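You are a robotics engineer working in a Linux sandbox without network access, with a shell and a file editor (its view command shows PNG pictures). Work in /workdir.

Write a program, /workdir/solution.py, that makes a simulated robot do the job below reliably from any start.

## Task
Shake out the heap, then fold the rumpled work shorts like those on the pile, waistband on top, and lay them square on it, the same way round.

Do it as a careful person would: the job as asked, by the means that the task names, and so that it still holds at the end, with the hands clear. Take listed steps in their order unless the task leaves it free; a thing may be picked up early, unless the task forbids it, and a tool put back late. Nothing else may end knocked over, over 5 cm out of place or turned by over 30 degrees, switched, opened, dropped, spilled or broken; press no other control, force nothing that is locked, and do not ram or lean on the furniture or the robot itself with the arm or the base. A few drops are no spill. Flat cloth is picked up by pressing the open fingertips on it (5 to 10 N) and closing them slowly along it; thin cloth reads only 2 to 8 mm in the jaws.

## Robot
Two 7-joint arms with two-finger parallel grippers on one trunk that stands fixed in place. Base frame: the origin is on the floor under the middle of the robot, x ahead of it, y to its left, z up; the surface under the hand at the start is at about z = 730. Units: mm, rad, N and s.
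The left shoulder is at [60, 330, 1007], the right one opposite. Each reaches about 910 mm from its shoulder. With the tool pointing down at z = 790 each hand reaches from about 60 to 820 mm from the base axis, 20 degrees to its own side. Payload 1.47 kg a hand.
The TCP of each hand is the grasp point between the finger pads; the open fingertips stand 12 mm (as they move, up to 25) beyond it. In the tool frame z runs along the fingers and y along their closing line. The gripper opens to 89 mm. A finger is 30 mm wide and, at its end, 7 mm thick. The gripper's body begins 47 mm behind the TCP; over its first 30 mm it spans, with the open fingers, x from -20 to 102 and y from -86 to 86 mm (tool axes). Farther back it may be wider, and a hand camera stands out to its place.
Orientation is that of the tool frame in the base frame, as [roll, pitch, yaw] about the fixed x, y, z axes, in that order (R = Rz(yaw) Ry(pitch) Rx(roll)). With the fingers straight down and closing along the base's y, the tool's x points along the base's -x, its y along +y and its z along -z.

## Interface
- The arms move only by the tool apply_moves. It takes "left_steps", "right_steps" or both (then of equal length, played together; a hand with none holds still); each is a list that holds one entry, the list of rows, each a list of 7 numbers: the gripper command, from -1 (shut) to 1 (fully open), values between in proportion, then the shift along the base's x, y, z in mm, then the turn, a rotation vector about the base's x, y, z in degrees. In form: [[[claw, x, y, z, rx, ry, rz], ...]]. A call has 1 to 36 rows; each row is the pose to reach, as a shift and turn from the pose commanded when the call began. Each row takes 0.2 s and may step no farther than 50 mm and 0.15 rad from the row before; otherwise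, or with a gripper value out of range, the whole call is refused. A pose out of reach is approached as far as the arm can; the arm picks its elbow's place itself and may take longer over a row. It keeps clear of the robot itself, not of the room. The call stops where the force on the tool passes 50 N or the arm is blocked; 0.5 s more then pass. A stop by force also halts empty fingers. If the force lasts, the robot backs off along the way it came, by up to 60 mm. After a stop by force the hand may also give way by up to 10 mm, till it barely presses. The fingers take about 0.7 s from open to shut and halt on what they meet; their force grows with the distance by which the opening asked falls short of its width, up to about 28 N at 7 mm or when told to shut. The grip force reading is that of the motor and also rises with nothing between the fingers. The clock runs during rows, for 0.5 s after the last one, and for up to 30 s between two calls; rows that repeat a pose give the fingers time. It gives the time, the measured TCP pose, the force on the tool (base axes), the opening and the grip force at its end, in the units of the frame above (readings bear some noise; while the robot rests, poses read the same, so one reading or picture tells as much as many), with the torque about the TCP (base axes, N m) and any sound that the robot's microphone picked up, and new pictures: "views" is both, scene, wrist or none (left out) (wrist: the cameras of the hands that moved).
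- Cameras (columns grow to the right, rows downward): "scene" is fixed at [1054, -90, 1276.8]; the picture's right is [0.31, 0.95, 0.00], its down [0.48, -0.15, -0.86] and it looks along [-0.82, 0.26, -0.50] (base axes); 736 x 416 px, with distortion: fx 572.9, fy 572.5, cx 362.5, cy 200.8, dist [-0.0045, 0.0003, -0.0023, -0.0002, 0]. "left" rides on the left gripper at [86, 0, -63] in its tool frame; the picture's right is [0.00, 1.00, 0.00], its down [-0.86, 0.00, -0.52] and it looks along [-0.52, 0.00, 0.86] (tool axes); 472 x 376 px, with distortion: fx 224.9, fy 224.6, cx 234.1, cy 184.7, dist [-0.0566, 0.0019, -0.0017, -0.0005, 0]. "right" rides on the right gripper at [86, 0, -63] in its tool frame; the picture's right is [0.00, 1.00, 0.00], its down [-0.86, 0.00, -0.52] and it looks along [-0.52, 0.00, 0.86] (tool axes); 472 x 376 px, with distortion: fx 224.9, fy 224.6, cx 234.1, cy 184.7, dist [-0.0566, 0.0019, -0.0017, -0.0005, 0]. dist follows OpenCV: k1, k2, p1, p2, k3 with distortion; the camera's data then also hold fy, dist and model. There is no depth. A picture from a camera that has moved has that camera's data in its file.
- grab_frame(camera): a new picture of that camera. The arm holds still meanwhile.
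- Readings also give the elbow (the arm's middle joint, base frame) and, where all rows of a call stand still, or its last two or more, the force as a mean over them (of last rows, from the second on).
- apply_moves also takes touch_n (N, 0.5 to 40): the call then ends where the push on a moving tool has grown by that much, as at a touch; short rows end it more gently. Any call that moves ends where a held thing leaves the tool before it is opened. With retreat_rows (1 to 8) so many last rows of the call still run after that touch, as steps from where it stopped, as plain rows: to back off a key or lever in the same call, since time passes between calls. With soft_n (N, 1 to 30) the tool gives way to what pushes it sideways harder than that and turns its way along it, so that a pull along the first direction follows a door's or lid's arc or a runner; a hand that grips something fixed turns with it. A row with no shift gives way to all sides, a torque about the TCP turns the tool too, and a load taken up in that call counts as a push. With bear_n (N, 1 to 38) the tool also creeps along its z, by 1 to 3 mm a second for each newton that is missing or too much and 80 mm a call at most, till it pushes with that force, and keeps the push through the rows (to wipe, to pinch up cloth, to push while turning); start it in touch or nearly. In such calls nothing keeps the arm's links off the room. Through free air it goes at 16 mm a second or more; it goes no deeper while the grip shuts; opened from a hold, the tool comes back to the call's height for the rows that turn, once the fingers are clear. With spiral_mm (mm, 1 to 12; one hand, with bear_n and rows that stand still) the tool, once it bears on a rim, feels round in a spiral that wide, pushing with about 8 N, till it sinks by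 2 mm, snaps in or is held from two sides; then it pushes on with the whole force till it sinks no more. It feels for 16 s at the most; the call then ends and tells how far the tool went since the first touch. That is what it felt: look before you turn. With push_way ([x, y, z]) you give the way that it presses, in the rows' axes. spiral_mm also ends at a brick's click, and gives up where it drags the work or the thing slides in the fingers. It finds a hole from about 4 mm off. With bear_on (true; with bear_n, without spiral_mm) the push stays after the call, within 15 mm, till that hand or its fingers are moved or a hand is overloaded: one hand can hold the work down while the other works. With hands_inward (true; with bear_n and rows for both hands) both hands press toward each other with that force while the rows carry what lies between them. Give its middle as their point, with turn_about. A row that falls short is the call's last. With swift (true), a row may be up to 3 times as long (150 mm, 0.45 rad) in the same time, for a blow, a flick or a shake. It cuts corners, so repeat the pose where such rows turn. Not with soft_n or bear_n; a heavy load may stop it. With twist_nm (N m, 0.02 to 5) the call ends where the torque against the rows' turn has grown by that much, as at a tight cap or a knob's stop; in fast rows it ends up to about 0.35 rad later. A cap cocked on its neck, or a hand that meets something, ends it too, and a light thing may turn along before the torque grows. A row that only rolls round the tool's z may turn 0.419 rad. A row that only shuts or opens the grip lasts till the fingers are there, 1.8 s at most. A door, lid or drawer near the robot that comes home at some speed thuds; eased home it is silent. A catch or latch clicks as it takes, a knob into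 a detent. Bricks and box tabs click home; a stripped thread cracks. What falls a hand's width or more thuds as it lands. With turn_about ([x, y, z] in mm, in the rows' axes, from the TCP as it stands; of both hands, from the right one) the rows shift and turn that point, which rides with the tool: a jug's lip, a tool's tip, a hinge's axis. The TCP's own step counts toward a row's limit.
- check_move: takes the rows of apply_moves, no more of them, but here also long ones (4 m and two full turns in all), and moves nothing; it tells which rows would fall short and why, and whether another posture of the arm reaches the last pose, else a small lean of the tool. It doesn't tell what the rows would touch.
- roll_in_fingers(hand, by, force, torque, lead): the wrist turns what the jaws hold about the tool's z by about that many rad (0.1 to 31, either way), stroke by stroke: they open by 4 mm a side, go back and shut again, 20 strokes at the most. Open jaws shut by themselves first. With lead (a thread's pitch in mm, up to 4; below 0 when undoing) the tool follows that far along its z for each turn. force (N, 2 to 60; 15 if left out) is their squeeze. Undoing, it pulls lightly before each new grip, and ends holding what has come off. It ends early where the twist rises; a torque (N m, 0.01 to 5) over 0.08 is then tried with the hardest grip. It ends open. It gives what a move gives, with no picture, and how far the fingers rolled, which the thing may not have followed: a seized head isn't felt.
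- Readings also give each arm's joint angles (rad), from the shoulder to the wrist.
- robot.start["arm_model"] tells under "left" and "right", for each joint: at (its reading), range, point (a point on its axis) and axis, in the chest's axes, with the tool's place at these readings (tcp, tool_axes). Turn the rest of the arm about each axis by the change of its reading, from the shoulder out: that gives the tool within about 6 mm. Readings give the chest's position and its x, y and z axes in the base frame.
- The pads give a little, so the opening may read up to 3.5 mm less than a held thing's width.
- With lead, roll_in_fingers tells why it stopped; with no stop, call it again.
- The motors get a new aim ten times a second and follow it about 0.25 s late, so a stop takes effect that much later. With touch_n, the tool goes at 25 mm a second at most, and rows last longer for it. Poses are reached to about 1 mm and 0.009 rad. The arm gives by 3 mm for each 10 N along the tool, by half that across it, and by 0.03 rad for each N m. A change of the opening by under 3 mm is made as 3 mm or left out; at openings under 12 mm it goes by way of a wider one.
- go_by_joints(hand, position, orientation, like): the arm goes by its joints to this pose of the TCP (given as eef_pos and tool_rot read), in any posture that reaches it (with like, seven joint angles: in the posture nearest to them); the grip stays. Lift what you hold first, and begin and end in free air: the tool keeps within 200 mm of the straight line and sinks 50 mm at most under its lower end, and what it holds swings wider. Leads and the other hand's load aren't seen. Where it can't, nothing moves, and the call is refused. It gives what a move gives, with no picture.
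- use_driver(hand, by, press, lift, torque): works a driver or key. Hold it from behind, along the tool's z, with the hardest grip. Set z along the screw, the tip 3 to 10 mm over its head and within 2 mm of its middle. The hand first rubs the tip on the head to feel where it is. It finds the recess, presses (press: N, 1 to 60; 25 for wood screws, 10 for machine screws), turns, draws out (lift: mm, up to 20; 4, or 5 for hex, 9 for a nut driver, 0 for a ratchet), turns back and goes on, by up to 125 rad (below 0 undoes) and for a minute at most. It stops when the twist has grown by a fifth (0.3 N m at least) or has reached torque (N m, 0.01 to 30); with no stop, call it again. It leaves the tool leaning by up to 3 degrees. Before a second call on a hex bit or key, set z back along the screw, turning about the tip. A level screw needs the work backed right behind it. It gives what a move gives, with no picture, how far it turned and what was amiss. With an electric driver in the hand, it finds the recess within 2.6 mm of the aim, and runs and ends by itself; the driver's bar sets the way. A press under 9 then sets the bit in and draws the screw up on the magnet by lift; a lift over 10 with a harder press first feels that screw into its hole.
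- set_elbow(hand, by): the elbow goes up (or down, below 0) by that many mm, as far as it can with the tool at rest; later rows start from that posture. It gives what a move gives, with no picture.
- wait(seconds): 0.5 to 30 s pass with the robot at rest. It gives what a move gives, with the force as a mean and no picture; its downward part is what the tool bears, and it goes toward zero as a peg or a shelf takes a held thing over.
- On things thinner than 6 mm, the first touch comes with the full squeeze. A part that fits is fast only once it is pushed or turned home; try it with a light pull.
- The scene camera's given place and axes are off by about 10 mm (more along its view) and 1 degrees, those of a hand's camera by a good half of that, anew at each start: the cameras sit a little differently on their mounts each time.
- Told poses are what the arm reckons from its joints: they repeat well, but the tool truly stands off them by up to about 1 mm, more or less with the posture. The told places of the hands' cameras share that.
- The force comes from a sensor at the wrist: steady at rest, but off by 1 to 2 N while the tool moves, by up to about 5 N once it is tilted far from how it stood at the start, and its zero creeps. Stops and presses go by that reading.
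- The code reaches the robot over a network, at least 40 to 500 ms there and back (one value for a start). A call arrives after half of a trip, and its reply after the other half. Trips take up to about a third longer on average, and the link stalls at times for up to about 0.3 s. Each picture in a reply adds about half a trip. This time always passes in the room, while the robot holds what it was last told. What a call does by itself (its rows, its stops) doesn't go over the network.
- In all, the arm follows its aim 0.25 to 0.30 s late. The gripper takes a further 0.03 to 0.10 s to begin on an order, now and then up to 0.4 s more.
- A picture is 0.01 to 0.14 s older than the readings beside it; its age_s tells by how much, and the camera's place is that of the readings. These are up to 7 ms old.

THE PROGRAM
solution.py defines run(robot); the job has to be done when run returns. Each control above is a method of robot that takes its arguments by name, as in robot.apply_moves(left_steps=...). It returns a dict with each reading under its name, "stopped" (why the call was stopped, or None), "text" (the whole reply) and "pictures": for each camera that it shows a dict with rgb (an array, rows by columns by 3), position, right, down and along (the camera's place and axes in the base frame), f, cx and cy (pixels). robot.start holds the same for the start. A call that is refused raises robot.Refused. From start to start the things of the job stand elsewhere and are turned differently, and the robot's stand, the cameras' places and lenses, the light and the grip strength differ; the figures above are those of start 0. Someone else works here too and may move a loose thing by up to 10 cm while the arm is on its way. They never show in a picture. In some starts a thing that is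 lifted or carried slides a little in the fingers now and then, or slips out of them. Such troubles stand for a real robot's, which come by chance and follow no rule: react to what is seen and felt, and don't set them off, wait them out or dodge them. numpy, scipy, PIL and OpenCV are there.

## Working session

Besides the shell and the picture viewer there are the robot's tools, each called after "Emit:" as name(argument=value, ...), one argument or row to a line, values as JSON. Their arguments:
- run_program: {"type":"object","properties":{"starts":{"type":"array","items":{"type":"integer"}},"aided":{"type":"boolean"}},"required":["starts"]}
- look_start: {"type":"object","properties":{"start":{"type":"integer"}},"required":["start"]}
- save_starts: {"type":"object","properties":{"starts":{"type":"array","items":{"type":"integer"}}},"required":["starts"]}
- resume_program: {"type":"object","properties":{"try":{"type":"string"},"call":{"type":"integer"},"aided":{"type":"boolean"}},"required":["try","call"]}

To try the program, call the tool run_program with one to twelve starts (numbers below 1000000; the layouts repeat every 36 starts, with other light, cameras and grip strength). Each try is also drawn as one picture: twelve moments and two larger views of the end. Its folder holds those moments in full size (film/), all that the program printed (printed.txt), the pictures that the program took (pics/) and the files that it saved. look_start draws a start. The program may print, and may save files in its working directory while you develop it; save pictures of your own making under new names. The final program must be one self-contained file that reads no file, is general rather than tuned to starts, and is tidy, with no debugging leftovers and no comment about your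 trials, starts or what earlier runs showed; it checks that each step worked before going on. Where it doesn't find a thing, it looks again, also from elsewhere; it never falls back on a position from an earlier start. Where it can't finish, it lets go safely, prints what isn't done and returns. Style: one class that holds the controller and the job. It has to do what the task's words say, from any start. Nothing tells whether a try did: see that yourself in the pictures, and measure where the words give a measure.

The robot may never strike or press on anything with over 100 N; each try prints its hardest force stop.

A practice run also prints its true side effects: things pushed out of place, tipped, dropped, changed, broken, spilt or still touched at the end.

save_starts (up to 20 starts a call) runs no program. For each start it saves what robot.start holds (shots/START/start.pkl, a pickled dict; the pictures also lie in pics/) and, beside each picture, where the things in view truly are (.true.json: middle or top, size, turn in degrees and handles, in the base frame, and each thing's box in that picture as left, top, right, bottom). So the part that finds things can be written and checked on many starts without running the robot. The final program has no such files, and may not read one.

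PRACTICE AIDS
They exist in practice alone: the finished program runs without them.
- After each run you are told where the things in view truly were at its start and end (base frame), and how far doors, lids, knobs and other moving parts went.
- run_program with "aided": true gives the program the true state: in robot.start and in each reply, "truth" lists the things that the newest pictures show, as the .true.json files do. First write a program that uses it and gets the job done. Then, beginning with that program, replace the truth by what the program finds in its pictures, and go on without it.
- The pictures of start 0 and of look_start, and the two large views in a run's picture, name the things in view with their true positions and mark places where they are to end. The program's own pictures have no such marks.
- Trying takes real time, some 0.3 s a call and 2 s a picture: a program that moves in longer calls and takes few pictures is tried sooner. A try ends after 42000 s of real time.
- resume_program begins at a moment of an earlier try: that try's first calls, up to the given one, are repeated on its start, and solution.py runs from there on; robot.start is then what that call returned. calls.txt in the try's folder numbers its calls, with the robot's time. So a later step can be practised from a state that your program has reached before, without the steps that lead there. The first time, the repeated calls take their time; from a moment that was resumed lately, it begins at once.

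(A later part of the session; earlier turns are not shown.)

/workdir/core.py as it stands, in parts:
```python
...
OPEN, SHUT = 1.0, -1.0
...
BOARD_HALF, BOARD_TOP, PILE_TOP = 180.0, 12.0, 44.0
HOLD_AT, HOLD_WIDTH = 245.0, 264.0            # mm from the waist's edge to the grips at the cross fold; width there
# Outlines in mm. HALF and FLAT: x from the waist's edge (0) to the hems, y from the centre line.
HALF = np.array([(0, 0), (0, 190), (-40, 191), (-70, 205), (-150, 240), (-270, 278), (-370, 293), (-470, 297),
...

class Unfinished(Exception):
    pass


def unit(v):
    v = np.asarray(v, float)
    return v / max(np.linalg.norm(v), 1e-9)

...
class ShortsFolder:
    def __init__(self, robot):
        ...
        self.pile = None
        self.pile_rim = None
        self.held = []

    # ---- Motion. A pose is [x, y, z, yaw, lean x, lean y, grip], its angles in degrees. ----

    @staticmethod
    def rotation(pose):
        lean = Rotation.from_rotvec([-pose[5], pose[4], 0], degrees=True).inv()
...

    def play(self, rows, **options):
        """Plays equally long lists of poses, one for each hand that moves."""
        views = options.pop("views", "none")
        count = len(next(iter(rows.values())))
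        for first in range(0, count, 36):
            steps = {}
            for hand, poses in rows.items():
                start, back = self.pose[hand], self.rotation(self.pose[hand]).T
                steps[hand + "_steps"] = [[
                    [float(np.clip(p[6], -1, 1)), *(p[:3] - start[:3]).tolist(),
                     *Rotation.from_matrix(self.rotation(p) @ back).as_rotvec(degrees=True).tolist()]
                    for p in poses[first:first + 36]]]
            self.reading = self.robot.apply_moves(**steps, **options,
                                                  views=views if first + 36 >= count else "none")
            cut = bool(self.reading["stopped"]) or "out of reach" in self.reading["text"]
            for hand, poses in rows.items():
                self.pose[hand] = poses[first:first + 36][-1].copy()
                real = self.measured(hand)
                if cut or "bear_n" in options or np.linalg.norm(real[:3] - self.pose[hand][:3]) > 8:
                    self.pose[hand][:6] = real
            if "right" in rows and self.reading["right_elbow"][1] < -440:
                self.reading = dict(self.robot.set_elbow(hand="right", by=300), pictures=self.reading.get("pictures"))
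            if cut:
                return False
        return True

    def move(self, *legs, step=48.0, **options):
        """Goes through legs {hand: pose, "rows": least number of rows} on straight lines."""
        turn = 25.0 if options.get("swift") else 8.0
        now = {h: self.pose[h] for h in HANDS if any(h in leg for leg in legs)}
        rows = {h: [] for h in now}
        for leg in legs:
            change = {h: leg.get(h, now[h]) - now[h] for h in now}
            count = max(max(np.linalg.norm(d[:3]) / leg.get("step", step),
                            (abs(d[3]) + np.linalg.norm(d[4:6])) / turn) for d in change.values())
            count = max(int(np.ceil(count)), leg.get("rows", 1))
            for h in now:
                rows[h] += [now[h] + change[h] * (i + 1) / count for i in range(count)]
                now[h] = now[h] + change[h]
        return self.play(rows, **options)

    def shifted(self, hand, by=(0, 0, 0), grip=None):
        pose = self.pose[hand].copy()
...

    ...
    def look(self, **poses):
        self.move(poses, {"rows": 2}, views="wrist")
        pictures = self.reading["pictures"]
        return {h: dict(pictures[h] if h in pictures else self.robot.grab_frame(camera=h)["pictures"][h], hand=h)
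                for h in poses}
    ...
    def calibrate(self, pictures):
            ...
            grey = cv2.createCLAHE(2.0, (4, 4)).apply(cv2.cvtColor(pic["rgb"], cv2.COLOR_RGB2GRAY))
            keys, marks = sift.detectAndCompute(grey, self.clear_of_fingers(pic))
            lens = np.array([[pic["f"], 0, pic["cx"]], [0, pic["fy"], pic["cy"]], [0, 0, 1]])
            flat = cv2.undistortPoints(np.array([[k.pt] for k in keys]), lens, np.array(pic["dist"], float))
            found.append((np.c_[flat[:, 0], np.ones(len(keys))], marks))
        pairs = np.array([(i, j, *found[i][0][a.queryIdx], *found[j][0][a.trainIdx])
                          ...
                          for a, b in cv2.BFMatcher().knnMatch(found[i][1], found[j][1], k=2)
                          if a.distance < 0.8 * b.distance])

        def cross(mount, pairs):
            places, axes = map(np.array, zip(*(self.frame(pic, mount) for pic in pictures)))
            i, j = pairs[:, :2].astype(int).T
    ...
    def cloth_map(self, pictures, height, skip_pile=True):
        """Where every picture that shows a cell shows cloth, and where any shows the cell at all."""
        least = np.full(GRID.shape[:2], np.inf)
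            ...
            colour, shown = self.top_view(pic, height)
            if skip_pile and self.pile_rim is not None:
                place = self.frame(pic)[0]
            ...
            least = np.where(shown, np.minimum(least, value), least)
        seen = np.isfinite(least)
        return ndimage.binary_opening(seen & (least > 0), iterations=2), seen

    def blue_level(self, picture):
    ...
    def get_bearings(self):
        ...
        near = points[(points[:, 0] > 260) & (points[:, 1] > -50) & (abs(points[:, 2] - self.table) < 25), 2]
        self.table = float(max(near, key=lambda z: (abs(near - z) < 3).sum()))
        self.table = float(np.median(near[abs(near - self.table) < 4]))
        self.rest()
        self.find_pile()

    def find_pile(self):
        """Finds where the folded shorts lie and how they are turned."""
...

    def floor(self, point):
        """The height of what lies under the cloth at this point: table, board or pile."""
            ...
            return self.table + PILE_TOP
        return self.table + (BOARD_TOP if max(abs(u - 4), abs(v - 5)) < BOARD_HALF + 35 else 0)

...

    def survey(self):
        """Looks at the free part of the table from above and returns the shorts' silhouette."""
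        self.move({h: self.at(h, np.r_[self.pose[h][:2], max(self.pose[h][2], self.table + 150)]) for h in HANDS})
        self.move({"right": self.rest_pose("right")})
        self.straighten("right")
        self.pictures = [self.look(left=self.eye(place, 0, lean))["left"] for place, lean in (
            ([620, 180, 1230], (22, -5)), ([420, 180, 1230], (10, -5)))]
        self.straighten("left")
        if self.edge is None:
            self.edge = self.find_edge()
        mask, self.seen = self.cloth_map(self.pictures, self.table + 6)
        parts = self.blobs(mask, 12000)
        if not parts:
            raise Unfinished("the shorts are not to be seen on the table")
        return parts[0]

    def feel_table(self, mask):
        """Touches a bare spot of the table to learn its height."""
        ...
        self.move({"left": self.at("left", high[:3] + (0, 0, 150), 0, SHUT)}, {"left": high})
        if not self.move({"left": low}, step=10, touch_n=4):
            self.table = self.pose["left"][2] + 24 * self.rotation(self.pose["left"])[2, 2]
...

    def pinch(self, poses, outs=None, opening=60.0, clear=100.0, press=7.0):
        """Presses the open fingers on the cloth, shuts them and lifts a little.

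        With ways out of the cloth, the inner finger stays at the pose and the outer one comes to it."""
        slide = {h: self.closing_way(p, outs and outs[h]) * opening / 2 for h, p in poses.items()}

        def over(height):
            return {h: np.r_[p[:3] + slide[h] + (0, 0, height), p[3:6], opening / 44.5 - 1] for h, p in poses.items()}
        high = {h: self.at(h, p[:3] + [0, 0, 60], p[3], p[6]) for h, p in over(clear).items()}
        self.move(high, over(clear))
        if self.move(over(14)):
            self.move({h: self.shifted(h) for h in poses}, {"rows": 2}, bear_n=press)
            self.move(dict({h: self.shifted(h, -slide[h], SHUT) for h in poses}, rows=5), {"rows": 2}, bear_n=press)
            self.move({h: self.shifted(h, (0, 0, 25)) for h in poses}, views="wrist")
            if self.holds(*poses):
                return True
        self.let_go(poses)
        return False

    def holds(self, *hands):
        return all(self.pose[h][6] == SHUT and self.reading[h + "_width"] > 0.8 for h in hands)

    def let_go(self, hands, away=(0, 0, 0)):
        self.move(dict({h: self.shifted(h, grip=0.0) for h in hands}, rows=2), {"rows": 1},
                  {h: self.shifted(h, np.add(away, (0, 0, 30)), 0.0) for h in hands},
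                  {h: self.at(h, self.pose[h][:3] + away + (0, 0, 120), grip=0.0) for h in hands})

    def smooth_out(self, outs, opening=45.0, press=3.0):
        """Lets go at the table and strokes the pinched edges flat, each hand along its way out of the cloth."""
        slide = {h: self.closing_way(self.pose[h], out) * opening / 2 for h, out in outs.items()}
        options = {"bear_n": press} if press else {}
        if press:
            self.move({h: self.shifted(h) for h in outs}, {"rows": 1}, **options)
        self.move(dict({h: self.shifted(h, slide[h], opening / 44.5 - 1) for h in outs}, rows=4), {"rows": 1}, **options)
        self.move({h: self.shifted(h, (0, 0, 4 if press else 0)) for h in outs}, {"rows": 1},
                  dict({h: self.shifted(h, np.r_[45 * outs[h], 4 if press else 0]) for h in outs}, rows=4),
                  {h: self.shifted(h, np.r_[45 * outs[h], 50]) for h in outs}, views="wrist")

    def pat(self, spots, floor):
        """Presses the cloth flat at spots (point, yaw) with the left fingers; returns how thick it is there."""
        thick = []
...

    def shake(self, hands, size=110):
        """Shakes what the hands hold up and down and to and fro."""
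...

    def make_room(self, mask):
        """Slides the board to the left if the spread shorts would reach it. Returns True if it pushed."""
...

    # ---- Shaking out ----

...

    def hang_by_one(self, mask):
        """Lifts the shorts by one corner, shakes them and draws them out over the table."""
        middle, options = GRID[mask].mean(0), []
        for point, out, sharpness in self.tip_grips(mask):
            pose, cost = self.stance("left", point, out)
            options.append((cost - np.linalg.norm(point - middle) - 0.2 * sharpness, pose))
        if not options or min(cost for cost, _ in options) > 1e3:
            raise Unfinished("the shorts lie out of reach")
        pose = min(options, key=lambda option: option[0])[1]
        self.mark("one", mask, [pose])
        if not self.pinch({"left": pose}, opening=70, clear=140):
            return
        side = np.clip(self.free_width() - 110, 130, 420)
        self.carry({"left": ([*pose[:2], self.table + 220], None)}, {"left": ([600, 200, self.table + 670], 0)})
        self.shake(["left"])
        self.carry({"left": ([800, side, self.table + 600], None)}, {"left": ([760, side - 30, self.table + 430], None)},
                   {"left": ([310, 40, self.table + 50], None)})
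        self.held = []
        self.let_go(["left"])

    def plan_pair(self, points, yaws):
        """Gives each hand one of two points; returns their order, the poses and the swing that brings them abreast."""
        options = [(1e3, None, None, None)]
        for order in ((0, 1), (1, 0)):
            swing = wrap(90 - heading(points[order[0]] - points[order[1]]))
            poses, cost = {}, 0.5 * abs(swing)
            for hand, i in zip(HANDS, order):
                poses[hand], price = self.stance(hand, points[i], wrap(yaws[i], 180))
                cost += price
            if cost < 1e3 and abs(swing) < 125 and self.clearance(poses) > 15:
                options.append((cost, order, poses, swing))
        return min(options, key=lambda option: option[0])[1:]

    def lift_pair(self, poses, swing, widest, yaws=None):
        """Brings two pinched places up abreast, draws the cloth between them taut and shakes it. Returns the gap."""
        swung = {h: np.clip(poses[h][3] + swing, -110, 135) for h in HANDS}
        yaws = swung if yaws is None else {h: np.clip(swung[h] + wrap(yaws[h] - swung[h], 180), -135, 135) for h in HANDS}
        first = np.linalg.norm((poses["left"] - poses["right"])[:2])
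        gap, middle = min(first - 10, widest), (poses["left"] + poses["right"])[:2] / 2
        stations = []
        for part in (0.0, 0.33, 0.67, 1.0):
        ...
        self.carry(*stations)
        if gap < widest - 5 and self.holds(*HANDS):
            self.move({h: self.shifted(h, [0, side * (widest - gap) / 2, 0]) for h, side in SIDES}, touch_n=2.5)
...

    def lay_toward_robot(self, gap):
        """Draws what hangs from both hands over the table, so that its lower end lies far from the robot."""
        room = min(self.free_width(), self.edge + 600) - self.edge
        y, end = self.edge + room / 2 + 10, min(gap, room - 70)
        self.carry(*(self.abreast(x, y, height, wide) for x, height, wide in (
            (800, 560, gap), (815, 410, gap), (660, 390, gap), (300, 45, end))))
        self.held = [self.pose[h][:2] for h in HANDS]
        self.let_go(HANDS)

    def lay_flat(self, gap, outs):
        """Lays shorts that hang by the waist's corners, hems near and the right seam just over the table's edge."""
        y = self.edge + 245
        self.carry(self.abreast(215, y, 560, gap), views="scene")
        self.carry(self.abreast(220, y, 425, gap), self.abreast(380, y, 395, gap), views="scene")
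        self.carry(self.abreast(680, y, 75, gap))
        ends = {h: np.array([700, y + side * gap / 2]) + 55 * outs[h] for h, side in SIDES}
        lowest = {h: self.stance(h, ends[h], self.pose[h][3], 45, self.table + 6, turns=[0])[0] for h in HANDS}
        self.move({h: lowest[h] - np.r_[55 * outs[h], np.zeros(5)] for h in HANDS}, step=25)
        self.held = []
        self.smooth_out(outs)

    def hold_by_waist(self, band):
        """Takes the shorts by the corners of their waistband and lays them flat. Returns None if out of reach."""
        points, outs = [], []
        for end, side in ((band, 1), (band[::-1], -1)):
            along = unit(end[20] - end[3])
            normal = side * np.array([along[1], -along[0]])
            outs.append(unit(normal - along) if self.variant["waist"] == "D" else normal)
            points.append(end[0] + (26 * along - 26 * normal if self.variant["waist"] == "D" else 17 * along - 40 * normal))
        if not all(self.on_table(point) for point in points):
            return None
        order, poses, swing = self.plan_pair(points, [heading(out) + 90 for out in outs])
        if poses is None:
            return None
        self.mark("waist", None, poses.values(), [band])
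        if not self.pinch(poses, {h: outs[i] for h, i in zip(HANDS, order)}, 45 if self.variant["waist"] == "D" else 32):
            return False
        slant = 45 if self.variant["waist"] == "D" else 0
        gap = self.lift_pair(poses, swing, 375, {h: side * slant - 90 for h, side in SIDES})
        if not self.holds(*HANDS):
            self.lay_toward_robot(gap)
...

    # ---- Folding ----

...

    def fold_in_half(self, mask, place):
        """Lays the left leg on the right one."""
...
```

View /workdir/tmp/a.png

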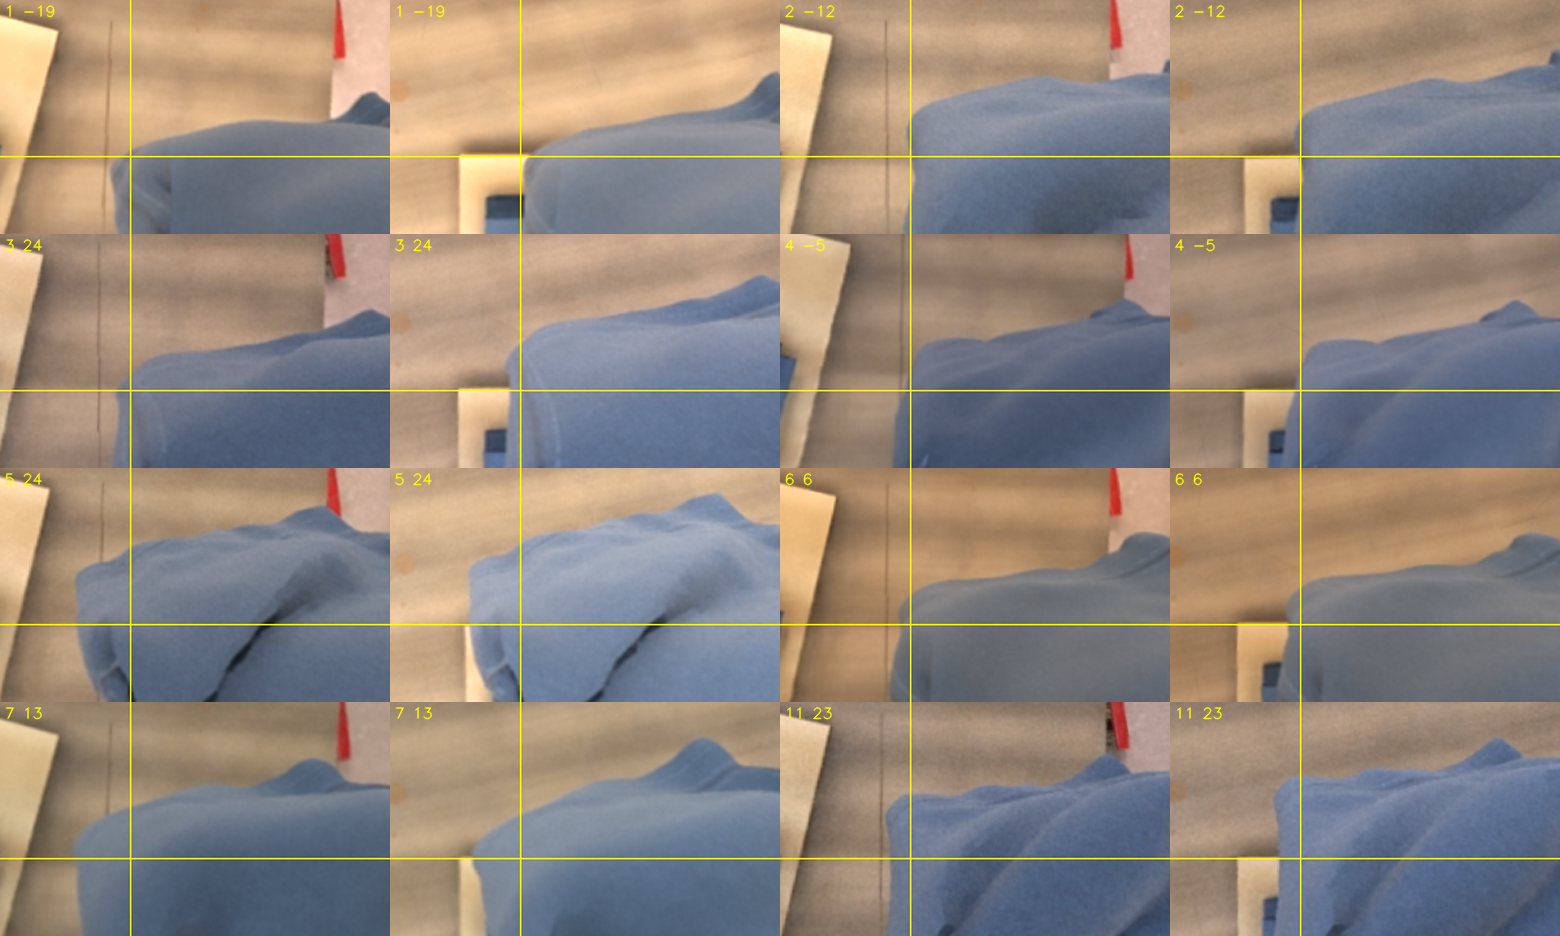

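```bash
cd /workdir && cp core.py tmp/core020.py && python3 - <<'EOF'
import re
s = open('core.py').read()

def sub(old, new, count=1):
    global s
    assert s.count(old) >= 1, old
    s = s.replace(old, new, count)

def between(start, end, new):
    global s
    i = s.index(start); j = s.index(end, i) if end else len(s)
    s = s[:i] + new + s[j:]

sub('''HOLD_AT, HOLD_WIDTH = 245.0, 264.0            # mm from the waist's edge to the grips at the cross fold; width there
''', '''HOLD_AT, HOLD_WIDTH = 254.0, 268.0            # mm from the waist's edge to the grips at the cross fold; width there
OVERHANG = 28.0                               # mm that the side seams stand over the table's edge there
NEAR_SPOT = np.array([450.0, 425.0, -12.0])   # where both hands reach the pile
ROUNDS = 36
STROKE = 45.0
''')
sub('''class Unfinished(Exception):
    pass
''', '''class Unfinished(Exception):
    """The job can't be finished."""


class Slipped(Exception):
    """The cloth has left a hand that carried it."""
''')
sub('''        self.pile_rim = None
        self.held = []
''', '''        self.pile_rim = None
        self.home = None
        self.pictures = []
        self.holding = set()
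        self.released = []
        self.history = []
''')

between('    def play(self, rows', '    def shifted(', '''    def play(self, rows, **options):
        """Plays rows {hand: pose} in one call. Returns False if the call was stopped."""
        steps = {}
        for hand in rows[0]:
            start, back = self.pose[hand], self.rotation(self.pose[hand]).T
            steps[hand + "_steps"] = [[
                [float(np.clip(pose[6], -1, 1)), *(pose[:3] - start[:3]).tolist(),
                 *Rotation.from_matrix(self.rotation(pose) @ back).as_rotvec(degrees=True).tolist()]
                for pose in (row[hand] for row in rows)]]
        self.reading = self.robot.apply_moves(**steps, **options)
        stopped, text = self.reading["stopped"], self.reading["text"]
        for hand, pose in rows[-1].items():
            self.pose[hand], real = pose.copy(), self.measured(hand)
            if stopped or "out of reach" in text or "bear_n" in options or np.linalg.norm(real[:3] - pose[:3]) > 8:
                self.pose[hand][:6] = real
        if "right" in rows[0] and self.reading["right_elbow"][1] < -440:
            self.reading = dict(self.robot.set_elbow(hand="right", by=300), pictures=self.reading.get("pictures"))
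        self.holding = {h for h in self.holding if self.pose[h][6] == SHUT}
        lost = {h for h in self.holding if not self.holds(h) or f"({h} hand): the held thing left" in text}
        if lost:
            self.holding -= lost
            raise Slipped
        return not stopped

    def move(self, *legs, step=48.0, views="none", **options):
        """Goes through legs {hand: pose, "rows": least number of rows} on straight lines."""
        turn = 25.0 if options.get("swift") else 8.0
        now, rows = {h: self.pose[h] for h in HANDS if any(h in leg for leg in legs)}, []
        for leg in legs:
            change = {h: leg.get(h, now[h]) - now[h] for h in now}
            count = max(max(np.linalg.norm(d[:3]) / step, (abs(d[3]) + np.linalg.norm(d[4:6])) / turn)
                        for d in change.values())
            count = max(int(np.ceil(count - 1e-6)), leg.get("rows", 1))
            rows += [{h: now[h] + change[h] * (i + 1) / count for h in now} for i in range(count - 1)]
            now = {h: leg.get(h, now[h]) for h in now}
            rows.append(now)
        if len(rows) <= 36:
            return self.play(rows, views=views, **options)
        return self.play(rows[:36], views="none", **options) and self.move(*rows[36:], step=step, views=views, **options)

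''')

sub('''        pictures = self.reading["pictures"]
        return {h: dict(''', '''        pictures = self.reading.get("pictures") or {}
        return {h: dict(''')

sub('''            keys, marks = sift.detectAndCompute(grey, self.clear_of_fingers(pic))
''', '''            keys, marks = sift.detectAndCompute(grey, self.clear_of_fingers(pic))
            if len(keys) < 2:
                return np.zeros((0, 3))
''')
sub('''                          if a.distance < 0.8 * b.distance])
''', '''                          if a.distance < 0.8 * b.distance])
        if len(pairs) < 20:
            return np.zeros((0, 3))
''')
sub('''        self.table = float(max(near, key=lambda z: (abs(near - z) < 3).sum()))
        self.table = float(np.median(near[abs(near - self.table) < 4]))
        self.rest()
        self.find_pile()
''', '''        if len(near) >= 5:
            likeliest = max(near, key=lambda z: (abs(near - z) < 3).sum())
            self.table = float(np.median(near[abs(near - likeliest) < 4]))
        self.rest()
        self.find_pile()
        self.home = self.pile.copy()
''')

between('    def find_pile(self):', '    def floor(', '''    def view_pile(self, middle, height):
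        """The silhouette of the pile, which is looked for round middle and then farther off."""
        for shift in ((0, 0), (0, 120), (0, -120)):
            self.pictures = [self.look(left=self.eye([*(middle + shift + aside), self.table + 450], 0, lean))["left"]
                             for aside, lean in (((0, 40), (22, 0)), ((110, -60), (8, 10)))]
            parts = self.blobs(self.cloth_map(self.pictures, self.table + height, skip_pile=False)[0], 30000)
            if parts:
                return max(parts, key=lambda part: GRID[part][:, 1].mean())
        raise Unfinished("the pile is not to be seen")

    def find_pile(self):
        """Finds where the folded shorts lie and how they are turned. Returns True if their outline is clear."""
        mask = self.view_pile(np.array([540.0, 620.0]) if self.pile is None else self.pile[:2], 38)
        self.pile, misfit = fit(PACKET, mask, range(-45, 46, 15))
        self.pile_rim = placed(PACKET, self.pile)
        return np.percentile(abs(misfit), 90) < 7

''')
sub('''max(abs(u - 4), abs(v - 5)) < BOARD_HALF + 35 else 0)''', '''max(abs(u - 4), abs(v - 5)) < BOARD_HALF + 20 else 0)''')

between('    def survey(self):', '    def feel_table(', '''    def survey(self):
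        """Looks at the free part of the table from above and returns the shorts' silhouette, or None."""
        self.move({h: self.at(h, np.r_[self.pose[h][:2], max(self.pose[h][2], self.table + 150)]) for h in HANDS})
        self.move({"right": self.rest_pose("right")})
        self.straighten("right")
        for views in ((([620, 180, 1230], (22, -5)), ([420, 180, 1230], (10, -5))),
                      (([720, 80, 1180], (30, -10)), ([520, 420, 1230], (15, 0)))):
            self.pictures = [self.look(left=self.eye(place, 0, lean))["left"] for place, lean in views]
            self.straighten("left")
            if self.edge is None:
                self.edge = self.find_edge()
            parts = self.blobs(self.cloth_map(self.pictures, self.table + 6), 12000)
            if parts:
                return parts[0]
        return None

''')
sub('''self.cloth_map(self.pictures, self.table + height, skip_pile=False)[0], 30000)''', '''self.cloth_map(self.pictures, self.table + height, skip_pile=False), 30000)''')
sub('''        """Where every picture that shows a cell shows cloth, and where any shows the cell at all."""''', '''        """The cells in which every picture that shows them shows cloth."""''')
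sub('''            if skip_pile and self.pile_rim is not None:''', '''            if skip_pile:''')
sub('''        seen = np.isfinite(least)
        return ndimage.binary_opening(seen & (least > 0), iterations=2), seen
''', '''        return ndimage.binary_opening(np.isfinite(least) & (least > 0), iterations=2)
''')
sub('''        if not self.move({"left": low}, step=10, touch_n=4):''', '''        if not self.move({"left": low}, step=10, touch_n=4):''')

between('    def pinch(self', '    def shake(', '''    def pinch(self, poses, outs=None, opening=60.0, clear=100.0, press=7.0):
        """Presses the open fingers on the cloth, shuts them and lifts a little. Returns True if all hands hold it.

        With ways out of the cloth, the inner finger stays at the pose and the outer one comes to it."""
        slide = {h: self.closing_way(p, outs and outs[h]) * opening / 2 for h, p in poses.items()}

        def over(height):
            return {h: np.r_[p[:3] + slide[h] + (0, 0, height), p[3:6], opening / 44.5 - 1] for h, p in poses.items()}
        high = {h: self.at(h, p[:3] + [0, 0, 60], p[3], p[6]) for h, p in over(clear).items()}
        self.move(high, over(clear))
        if self.move(over(14)):
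            self.move({h: self.shifted(h) for h in poses}, {"rows": 2}, bear_n=press)
            shut = {h: self.shifted(h, -slide[h], SHUT) for h in poses}
            for _ in range(2):
                if self.move(dict(shut, rows=5), {"rows": 2}, bear_n=press):
                    break
            self.move({h: self.shifted(h, (0, 0, 25)) for h in poses})
            if self.holds(*poses):
                self.holding = set(poses)
                return True
        self.let_go(poses)
        return False

    def holds(self, *hands):
        return all(self.pose[h][6] == SHUT and self.reading[h + "_width"] > 0.8 for h in hands)

    def let_go(self, hands):
        """Opens the fingers, draws them back and lifts the hands clear."""
        self.holding -= set(hands)
        self.released = [self.pose[h][:2] for h in hands]
        back = {h: self.shifted(h, -60 * self.rotation(self.pose[h])[:, 2], 0.0) for h in hands}
        self.move(dict({h: self.shifted(h, grip=0.0) for h in hands}, rows=2), {"rows": 1})
        self.move(back, {h: self.at(h, np.r_[p[:2], max(p[2], self.table + 200)], grip=0.0) for h, p in back.items()})

    def smooth_out(self, outs, opening=45.0, press=3.0):
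        """Lets go at the table and strokes the pinched edges flat, each hand along its way out of the cloth."""
        slide = {h: self.closing_way(self.pose[h], out) * opening / 2 for h, out in outs.items()}
        self.move({h: self.shifted(h) for h in outs}, {"rows": 1}, bear_n=press)
        self.move(dict({h: self.shifted(h, slide[h], opening / 44.5 - 1) for h in outs}, rows=4), {"rows": 1},
                  bear_n=press)
        self.move({h: self.shifted(h, (0, 0, 4)) for h in outs}, {"rows": 1},
                  dict({h: self.shifted(h, np.r_[STROKE * outs[h], 8]) for h in outs}, rows=4),
                  {h: self.shifted(h, np.r_[STROKE * outs[h], 50]) for h in outs})

''')

between('    def make_room(', '    # ---- Shaking out', '''    def check_pile(self):
        """Looks whether someone has moved the pile; the place where it belongs then moves with it."""
        before = self.pile
        if not self.find_pile():
            self.pile, self.pile_rim = before, placed(PACKET, before)
        elif np.linalg.norm((self.pile - before)[:2]) > 35:
            self.home += self.pile - before

    def has_room(self):
        return self.free_width() > self.edge + 545

    def make_room(self, mask=None):
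        """Slides the board to the left if the spread shorts would reach it. Returns True if it pushed."""
        if self.has_room() or mask is not None and distance_to(mask)(spaced(self.pile_rim, 10)).min() < 30:
            return False
        length = max(self.edge + 775 - self.pile[1], 30)
        return self.push_board(90, length, np.clip(-self.pile[2], -0.3 * length, 0.3 * length), mask)

''')

between('    def hang_by_one(', '    def plan_pair(', '''    def hang_by_one(self, mask):
        """Lifts the shorts by the corner that hung lowest, shakes them and draws them out over the table."""
        origin = self.released[0] if len(self.released) == 1 else GRID[mask].mean(0)
        options = [(1e3, None)]
        for point, out, sharpness in self.tip_grips(mask):
            pose, cost = self.stance("left", point, out)
            options.append((cost - np.linalg.norm(point - origin) - 0.2 * sharpness, pose))
        pose = min(options, key=lambda option: option[0])[1]
        if pose is None:
            inner = GRID[ndimage.binary_erosion(mask, iterations=12)]
            if len(inner):
                pose = self.stance("left", inner[np.argmin(np.linalg.norm(inner - (480, 180), axis=1))], 0, 90)[0]
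        if pose is None:
            raise Unfinished("the shorts lie out of reach")
        self.released = [pose[:2]]
        if self.pinch({"left": pose}, opening=70, clear=140):
            self.shake_and_draw_out()

    def shake_and_draw_out(self):
        """Shakes what the left hand holds and draws it out over the table."""
        side = np.clip(self.free_width() - 110, 110, 420)
        self.carry({"left": ([*self.pose["left"][:2], self.pose["left"][2] + 180], None)},
                   {"left": ([600, min(side, 200), self.table + 670], 0)})
        self.shake(["left"])
        self.carry({"left": ([800, side, self.table + 600], None)}, {"left": ([760, side - 30, self.table + 430], None)},
                   {"left": ([310, 50, self.table + 50], None)})
        self.let_go(["left"])

    def put_down(self):
        """Clears the empty hands away and lays what a hand still holds on the free part of the table."""
        empty = [h for h in HANDS if h not in self.holding]
        try:
            if empty:
                self.let_go(empty)
                self.move({h: self.rest_pose(h) for h in empty})
            self.released = []
            if len(self.holding) == 2:
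                self.lay_toward_robot(np.linalg.norm((self.pose["left"] - self.pose["right"])[:2]))
            for hand in list(self.holding):
                rise = np.r_[self.pose[hand][:2], max(self.pose[hand][2], self.table + 400)]
                self.carry({hand: (rise, None)}, *({hand: ([x, 90, self.table + height], 20)}
                                                   for x, height in ((620, 560), (760, 440), (480, 60))))
                self.let_go([hand])
        except Slipped:
            self.put_down()

''')

sub('''        if gap < widest - 5 and self.holds(*HANDS):''', '''        if gap < widest - 5:''')

between('    def lay_toward_robot(', '    # ---- Folding', '''    def lay_toward_robot(self, gap):
        """Draws what hangs from both hands over the table, so that its lower end lies far from the robot."""
        room = min(self.free_width(), self.edge + 600) - self.edge
        y = self.edge + room / 2 + 10
        far = min(y + 60, 60 + gap / 2)
        self.carry(*(self.abreast(*station) for station in (
            (790, far, 560, gap), (815, far, 410, gap), (660, (y + far) / 2, 390, gap), (300, y, 45, min(gap, room - 70)))))
        self.let_go(HANDS)

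    def lay_flat(self, gap, outs, aside):
        """Lays shorts that hang by the waist, hems near and the right seam just over the table's edge."""
        y = self.edge + HOLD_WIDTH - OVERHANG + aside
        self.carry(*(self.abreast(x, y, height, gap) for x, height in ((215, 560), (220, 425), (380, 395), (690, 75))))
        self.holding = set()
        ends = {h: np.array([712 - STROKE / 4, y + side * gap / 2]) + (STROKE + 10) * outs[h] for h, side in SIDES}
        lowest = {h: self.stance(h, ends[h], self.pose[h][3], 45, self.table + 6, turns=[0])[0] for h in HANDS}
        if all(pose is not None for pose in lowest.values()):
            self.move({h: lowest[h] - np.r_[(STROKE + 10) * outs[h], np.zeros(5)] for h in HANDS}, step=25)
        self.smooth_out(outs)
        self.released = []

    def hold_by_waist(self, mask):
        """Takes the shorts by both ends of their waistband and lays them flat. Returns False if it is not at hand."""
        edge, inward, whole = self.waistband(mask)
        if edge is None or np.linalg.norm(edge[-1] - edge[0]) < 280:
            return False
        points, outs, corners = [], [], (True, whole)
        for end, corner in zip((edge, edge[::-1]), corners):
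            along = unit(end[20] - end[3])
            deeper = unit(inward - (inward @ along) * along)
            points.append(end[0] + (26 * along + 26 * deeper if corner else 28 * along + 40 * deeper))
            outs.append(-unit(deeper + corner * along))
        if not all(self.on_table(point) for point in points) or distance_to(mask)(points).max() > -8:
            return False
        order, poses, swing = self.plan_pair(points, [heading(out) + 90 for out in outs])
        if poses is None:
            return False
        self.history.append("waist")
        if self.pinch(poses, {h: outs[i] for h, i in zip(HANDS, order)}, 45):
            slants = {h: 45 * side * corners[i] for (h, side), i in zip(SIDES, order)}
            gap = self.lift_pair(poses, swing, 375, {h: slants[h] - 90 for h in HANDS})
            aside = np.sign(sum(slants.values())) * (172 - gap / 2)
            self.lay_flat(gap, {h: toward(slants[h]) for h in HANDS}, aside)
        return True

    def hold_by_tips(self, mask):
        """Takes the shorts by two corners far apart, spreads and shakes them. Returns False if none will do."""
        grips, pairs = self.tip_grips(mask), []
        just_held = [len(self.released) == 2 and min(np.linalg.norm(grip[0] - point) for point in self.released) < 100
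                     for grip in grips]
        for i, a in enumerate(grips):
            for j, b in enumerate(grips[:i]):
                length = way_through(mask, a[0], b[0])
                if length > 400 and np.linalg.norm(a[0] - b[0]) > 200 and not (just_held[i] and just_held[j]):
                    pairs.append((length + 0.5 * (min(a[2], 100) + min(b[2], 100)), a, b))
        for _, a, b in sorted(pairs, key=lambda pair: -pair[0])[:3]:
            _, poses, swing = self.plan_pair([a[0], b[0]], [a[1], b[1]])
            if poses:
                self.history.append("tips")
                if self.pinch(poses):
                    self.lay_toward_robot(self.lift_pair(poses, swing, 570))
                return True
        return False

    def spread(self, mask):
        """Takes the shorts one step nearer to lying flat."""
        if self.has_room() and self.history:
            if self.history[-4:] != ["waist"] * 4 and self.hold_by_waist(mask):
                return
            if self.history[-1] in ("one", "tips", "waist") and self.history[-3:] != ["tips"] * 3 \\
                    and self.hold_by_tips(mask):
                return
        self.history.append("one")
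        self.hang_by_one(mask)

''')

between('    def fold_in_half(', None, '''    def lies_flat(self, mask):
        """The shorts' place if they lie flat, hems near and the right seam over the table's edge; else None."""
        place, misfit = fit(FLAT, mask, [0], self.edge)
        overhang = self.edge + HOLD_WIDTH - placed([-HOLD_AT, 0], place)[1]
        limit = min(12 + 3 * self.history.count("waist"), 24)
        return place if np.percentile(abs(misfit), 90) < limit and 14 < overhang < 56 and abs(place[2]) < 6 else None

    def lies_halved(self, mask):
        """The shorts' place if one leg lies on the other; else None."""
        place, misfit = fit(HALF, mask, [0], self.edge)
        return place if np.percentile(abs(misfit), 90) < 24 and abs(place[2]) < 12 else None

    def fold_in_half(self, mask, place):
        """Lays the left leg on the right one."""
        poses, start, end, outs = {}, {}, {}, {}
        for (hand, side), s, inset in zip(SIDES, (100, 385), (22, 17)):
            rim = [np.array([-at, self.sides_at(mask, place, at)[1]]) for at in (s - 20, s, s + 20)]
            along = unit(rim[0] - rim[2])
            out = np.array([-along[1], along[0]])
            point = rim[1] - inset * out
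            start[hand], end[hand] = placed(point, place), placed(point * [1, -1] - (4 * side, 0), place)
            outs[hand] = placed(out, [0, 0, place[2]])
            poses[hand] = self.stance(hand, start[hand], heading(outs[hand]) - 45 * (1 + side), 30, self.table)[0]
        if any(pose is None for pose in poses.values()) or not self.pinch(poses, outs, 40):
            return False
        self.holding = set()
        legs, left = [], toward(place[2] + 90)
        yaws = {"left": 2 * wrap(place[2] - poses["left"][3], 180), "right": 0}
        for part, rise in ((0.06, 0.25), (0.25, 0.6), (0.5, 0.78), (0.75, 0.6), (0.94, 0.25), (1, 0)):
            legs.append({})
            for h in HANDS:
                tip = np.r_[start[h] + (end[h] - start[h]) * part,
                            self.table + 12 + rise * np.linalg.norm(end[h] - start[h]) / 2]
                yaw = poses[h][3] + part * yaws[h]
                lean = self.at(h, tip + (0, 0, 24), yaw, way=toward(yaw) if h == "left" else None)[4:6]
                legs[-1][h] = self.tipped(tip, yaw, lean)
        held = self.move(*legs[:4], step=40)
        held = self.move(*legs[4:], step=25) and held and self.holds(*HANDS)
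        self.move(dict({h: self.shifted(h, grip=-0.1) for h in HANDS}, rows=3), {"rows": 2},
                  dict({h: self.shifted(h, np.r_[-15 * left, 4], -0.1) for h in HANDS}, rows=3),
                  {h: self.shifted(h, np.r_[-30 * left, 60], -0.1) for h in HANDS})
        self.released = []
        return held

    def take_at_fold(self, mask, place):
        """Grips all layers at either end of the cross fold. Returns the gap between the fingertips, or None."""
        left, inset = toward(place[2] + 90), 24
        fold = placed([-HOLD_AT, self.sides_at(mask, place, HOLD_AT - 24)[1]], place)
        pose = self.stance("left", fold - inset * left, place[2], 0, self.table + 4, turns=[0])[0]
        pull = max(self.edge - OVERHANG + HOLD_WIDTH - fold[1], 0)
        seam = fold - left * (fold[1] - self.edge + 6) / left[1]
        if pose is None or not self.pinch({"left": pose}, {"left": left}, 44, press=8):
            return None
        self.holding = set()
        self.move({"left": pose + np.r_[pull * left, 10, np.zeros(4)]}, step=15)

        def beside(back, height, grip):
            pose = self.tipped([*(seam - back * left), self.table + height], place[2], 85 * left)
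            return {"right": np.r_[pose[:6], grip]}
        if self.move(beside(80, 170, 0.5), beside(80, 0, 0.5)) and self.move(beside(0, 0, 0.5), step=25):
            self.move(dict(beside(0, 4, SHUT), rows=5), {"rows": 2})
        if not self.holds(*HANDS):
            self.let_go(HANDS)
            return None
        self.holding = set(HANDS)
        return np.linalg.norm(fold - seam) + pull - inset

    def hanging_offset(self):
        """How far to the left of the left fingertips the centre fold hangs."""
        picture = self.look(left=self.pose["left"])["left"]
        tip = self.pose["left"][:3] + 24 * self.rotation(self.pose["left"])[:, 2]
        across = np.arange(-60, 70.0)
        level = placed(np.stack(np.meshgrid(np.arange(-14, 44, 2.0), across, indexing="ij"), -1), [*tip[:2], self.pile[2]])
        u, v = self.project(picture, np.dstack([level, np.full(level.shape[:2], tip[2] - 230)]))
        colour = cv2.remap(picture["rgb"].astype(np.float32), u, v, cv2.INTER_LINEAR)
        cloth = ndimage.median_filter(self.blueness(colour), 3) > self.blue_level(picture)
        return float(np.clip(across[0] + np.percentile(np.cumprod(cloth, 1).sum(1), 75), -10, 45))

    def drape_on_pile(self, gap):
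        """Lets both ends hang from the cross fold and draws them onto the pile, the legs underneath."""
        turn = heading(self.pose["right"][4:6]) - 90
        yaw = self.pose["left"][3] - turn
        here = (self.pose["left"][:3] + 24 * self.rotation(self.pose["left"])[:, 2])[:2]

        def hold(point, angle, height, low=0.0):
            left = toward(angle + 90)
            return {"left": self.tipped([*point, height], yaw + angle, 10 * (1 - low) * toward(angle)),
                    "right": self.tipped([*(point - (gap - 1) * left), height], angle, (85 - 25 * low) * left)}

        def over(u, v, height, low=0.0):
            return hold(placed([u, v], self.pile), self.pile[2], self.table + PILE_TOP + height, low)
        self.move(hold(here, turn, self.table + 40), hold(here, turn, self.table + 370), step=35)
        self.shake(HANDS, 60)
        self.move(over(200, 135, 280), {"rows": 3})
        v = 149 - 0.7 * self.hanging_offset()
        self.move(over(200, v, 280), over(200, v, 212), over(110, v, 200), over(10, v, 115, 0.4), step=20)
        self.holding = set()
        for _ in range(2):
            if self.move(over(-75, v, 40, 0.9), over(-118, v, 15, 1), step=15):
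                break
        out = {h: np.r_[side * toward(self.pile[2] + 90), 0] for h, side in SIDES}
        self.move(dict({h: self.shifted(h, (0, 0, 4), -0.6) for h in HANDS}, rows=3), {"rows": 2})
        self.move({h: self.shifted(h, 50 * out[h]) for h in HANDS}, step=15)
        self.move({h: self.shifted(h, 10 * out[h] + (0, 0, 50)) for h in HANDS},
                  {h: self.at(h, self.pose[h][:3] + 70 * out[h] + (0, 0, 220)) for h in HANDS})
        self.move({"right": self.rest_pose("right")})

    def measure_packet(self):
        """How far the cloth on the pile reaches beyond its near, right, far and left edge, and where the waist ends."""
        mask = self.view_pile(self.pile[:2], PILE_TOP + 4)
        rim = placed(outline(mask) - self.pile[:2], [0, 0, -self.pile[2]])
        beyond = np.r_[PACKET.min(0) - rim.min(0), rim.max(0) - PACKET.max(0)]
        score, seam = max((self.trace_seam(placed([u, 125], self.pile), toward(self.pile[2] - 90),
                                           toward(self.pile[2] + 180), 140, self.table + PILE_TOP + 12)
                           for u in (95, 120, 145, 170)), key=lambda traced: traced[0])
        waist = placed(seam - self.pile[:2], [0, 0, -self.pile[2]])[:, 0] + 42 - PACKET[:, 0].max()
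        return beyond, waist if score > 10 else None

    def lies_neatly(self):
        beyond, waist = self.measure_packet()
        return True

    def lift_off_pile(self):
        """Takes the badly laid shorts off the pile again."""
        self.make_room()
        pose = self.stance("left", placed([-40, 30], self.pile), self.pile[2], 90, self.table + PILE_TOP + 10)[0]
        if pose is None or not any(self.pinch({"left": pose}, opening=opening, press=5) for opening in (35, 50)):
            raise Unfinished("the shorts lie on the pile, but not neatly")
        self.carry({"left": ([*pose[:2], self.table + 480], None)})
        self.shake_and_draw_out()

    # ---- The job ----

    def advance(self):
        """Looks at the shorts and takes the next step. Returns True once they lie neatly on the pile."""
        mask = self.survey()
        if mask is None:
            raise Unfinished("the shorts are not to be seen on the table")
        if not self.history:
            self.feel_table(mask)
        place = self.lies_halved(mask) if "halved" in self.history[-3:] and self.history[-1] in ("halved", "take") else None
        if place is not None:
            return self.lay_on_pile(mask, place)
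        place = self.lies_flat(mask) if self.history[-1:] == ["waist"] else None
        if place is not None:
            self.history.append("halved" if self.fold_in_half(mask, place) else "missed")
        elif not self.make_room(mask):
            self.spread(mask)
        return False

    def lay_on_pile(self, mask, place):
        """Brings the pile within reach of both hands, then folds the halved shorts across onto it."""
        self.check_pile()
        if np.linalg.norm((self.pile - NEAR_SPOT)[:2]) > 40:
            if not self.move_board(NEAR_SPOT, 15, mask) and np.linalg.norm((self.pile - NEAR_SPOT)[:2]) > 40:
                self.history.append("missed")
            return False
        self.rest()
        self.history.append("take")
        gap = self.take_at_fold(mask, place)
        if gap is None:
            return False
        self.drape_on_pile(gap)
        if self.lies_neatly():
            return True
        self.history.append("one")
        self.lift_off_pile()
        self.find_pile()
        return False

    def fold_onto_pile(self):
        self.get_bearings()
        for _ in range(ROUNDS):
            try:
                if self.advance():
                    return
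            except Slipped:
                self.history.append("missed")
                self.put_down()
        raise Unfinished("the shorts could not be folded neatly")

    def tidy_up(self):
        """Lets go, slides the board back to its place and takes the hands away."""
        if self.holding or any(self.pose[h][2] < self.table + 150 for h in HANDS):
            self.put_down()
        self.rest()
        if self.home is not None:
            self.move_board(self.home, 12)
            self.rest()
            if np.linalg.norm((self.pile - self.home)[:2]) > 40 or abs(self.pile[2] - self.home[2]) > 20:
                raise Unfinished("the board is not back in its place")

    def work(self):
        for step in (self.fold_onto_pile, self.tidy_up):
            try:
                step()
            except (Unfinished, self.robot.Refused) as trouble:
                print("Not done:", trouble)
''')
open('core.py', 'w').write(s)
EOF
python3 -m py_compile core.py; grep -n "self.held\|self.seen\|variant\|self.mark\|views=" core.py; cat tmp/air.py | head -40; cat fake.py | head -60
```

```text
229:    def move(self, *legs, step=48.0, views="none", **options):
242:            return self.play(rows, views=views, **options)
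243:        return self.play(rows[:36], views="none", **options) and self.move(*rows[36:], step=step, views=views, **options)
287:        self.move(poses, {"rows": 2}, views="wrist")

class Air(Dev):
    def pinch(s, poses, outs=None, opening=60., clear=100., press=7.):
        s.move({h: p+[0, 0, 100, 0, 0, 0, 0] for h, p in poses.items()}); s.move(poses); return True
    def holds(s, *h): return True
    def smooth_out(s, outs, opening=45., press=0): super().smooth_out(outs, opening, 0)
    def mark(s, tag, mask, poses=(), polys=()): s.log('==', tag, [np.round(p).astype(int).tolist() for p in poses])
    def play(s, rows, **o):
        if o.get('views') != 'wrist' or not s.looking: o['views'] = 'none'
        return super().play(rows, **o)
    def look(s, **k):
        s.looking = True; r = super().look(**k); s.looking = False; return r
    looking = False

def run(robot):
    s = Air(robot)
    n = int(os.getcwd().split('start')[-1])
    s.variant = variant(n % 12)
    s.get_bearings(); m = s.survey(); home = s.pile.copy(); t = s.table; s.feel_table(m); s.note('table', round(t, 1), round(s.table, 1), s.edge, home.round())
    if n in (4, 7, 8):
        s.make_room(m)
        s.pile = np.array([600., 720, 0]); s.table += 140
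        place = np.array([735., 168, 0]); flat = fill(placed(FLAT, place))
        s.rest(); s.fold_in_half(flat, place); s.rest()
        gap, inset = s.take_at_fold(fill(placed(HALF, place)), place)
        s.table -= 140
        s.pile = SPOT.copy(); mv = s.move
        def skip(*legs, **k):
            s.move = mv; return mv(*legs[1:], **k)
        s.move = skip
        s.drape_on_pile(gap, inset)
        pile = s.pile
        s.look(right=s.eye([*placed([0, -330], pile), s.table+190], pile[2]+90, 85*toward(pile[2]+90)))
        s.move({'right': s.rest_pose('right')})
        s.pat([(placed(p, s.pile), s.pile[2]+yaw) for p, yaw in (((-116, -80), 0), ((-116, 10), 0), ((-116, 110), 0), ((-40, 136), 90), ((85, 136), 90), ((115, -5), 0))], s.table+PILE_TOP+30)
        s.rest()
    else:
        s.make_room(m); s.note('room', s.pile.round(), s.robot.pile['centre'])
        s.note(s.move_board(np.array([450., 570, -12]), 15, m), s.pile.round(), s.robot.pile['centre'])
        s.note(s.move_board(home, 12, m), s.pile.round(), s.robot.pile['centre'])
"""kinematic dry run of solution.py with recorded pictures: checks row limits, reach and crashes"""
import sys, pickle, numpy as np, runpy, os
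from scipy.spatial.transform import Rotation as Rot
sys.path.insert(0,'/workdir')
import core
s=pickle.load(open('/workdir/shots/0/start.pkl','rb'))
class R: start=s
f=core.ShortsFolder(R)
for h in core.HANDS:
    print(f.pose[h].round(1), np.abs(f.rotation(f.pose[h])-Rot.from_euler('xyz',s[h+'_tool_rot']).as_matrix()).max())
p=np.array([500,200,900,40,20,-10,1.]); print(f.rotation(p).round(2))
f.reading=dict(s); f.reading['left_tool_rot']=Rot.from_matrix(f.rotation(p)).as_euler('xyz'); f.reading['left_joint angles']=[0]*7; print(f.measured('left'))
from lib0 import Arm
A={h:Arm(s['arm_model'][h],np.array([0,0,1007.])) for h in core.HANDS}
def chk(h,p):
    q,e=A[h].ik(p[:3],f.rotation(p)); pts=A[h].fk(q)[2]; print(h,p.round(),q.round(2),round(e,1),round(np.linalg.norm(pts[4]-pts[0])),round(f.stretch_of(h,p)))
for h,pl in [('left',[600,150,1400]),('left',[780,130,1360]),('left',[270,130,790]),('left',[770,390,1320]),('right',[770,-90,1320]),('right',[770,50,1320]),('left',[260,390,775]),('right',[260,-90,775])]:
    chk(h,f.at(h,pl,0))
for a in (([500, 170, 1230],0,(10, -5)), ([660, 170, 1230],0,(22, -5))): chk('left',f.eye(*a))
for a,b in (
            (([560, 620, 1180], 0, (25, 0)), ([560, -20, 1180], 20, (18, 15))),
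            (([540, 640, 1100], 60, (20, 5)), ([540, -20, 1100], 80, (10, 25))),
            (([620, 440, 1150], -60, (10, -10)), ([580, -20, 1130], -30, (12, 5))),
            (([700, 520, 1100], 0, (0, 5)), ([680, -80, 1100], 20, (-5, 20))),
            (([580, 380, 1200], -10, (35, 5)), ([580, -150, 1150], 30, (25, 30)))):
    chk('left',f.eye(*a)); chk('right',f.eye(*b))
import time; t=time.time(); print(f.pinch_pose('left',np.array([820.,200]),90),time.time()-t); t=time.time(); f.at('left',[500,200,900]); print(time.time()-t)
```

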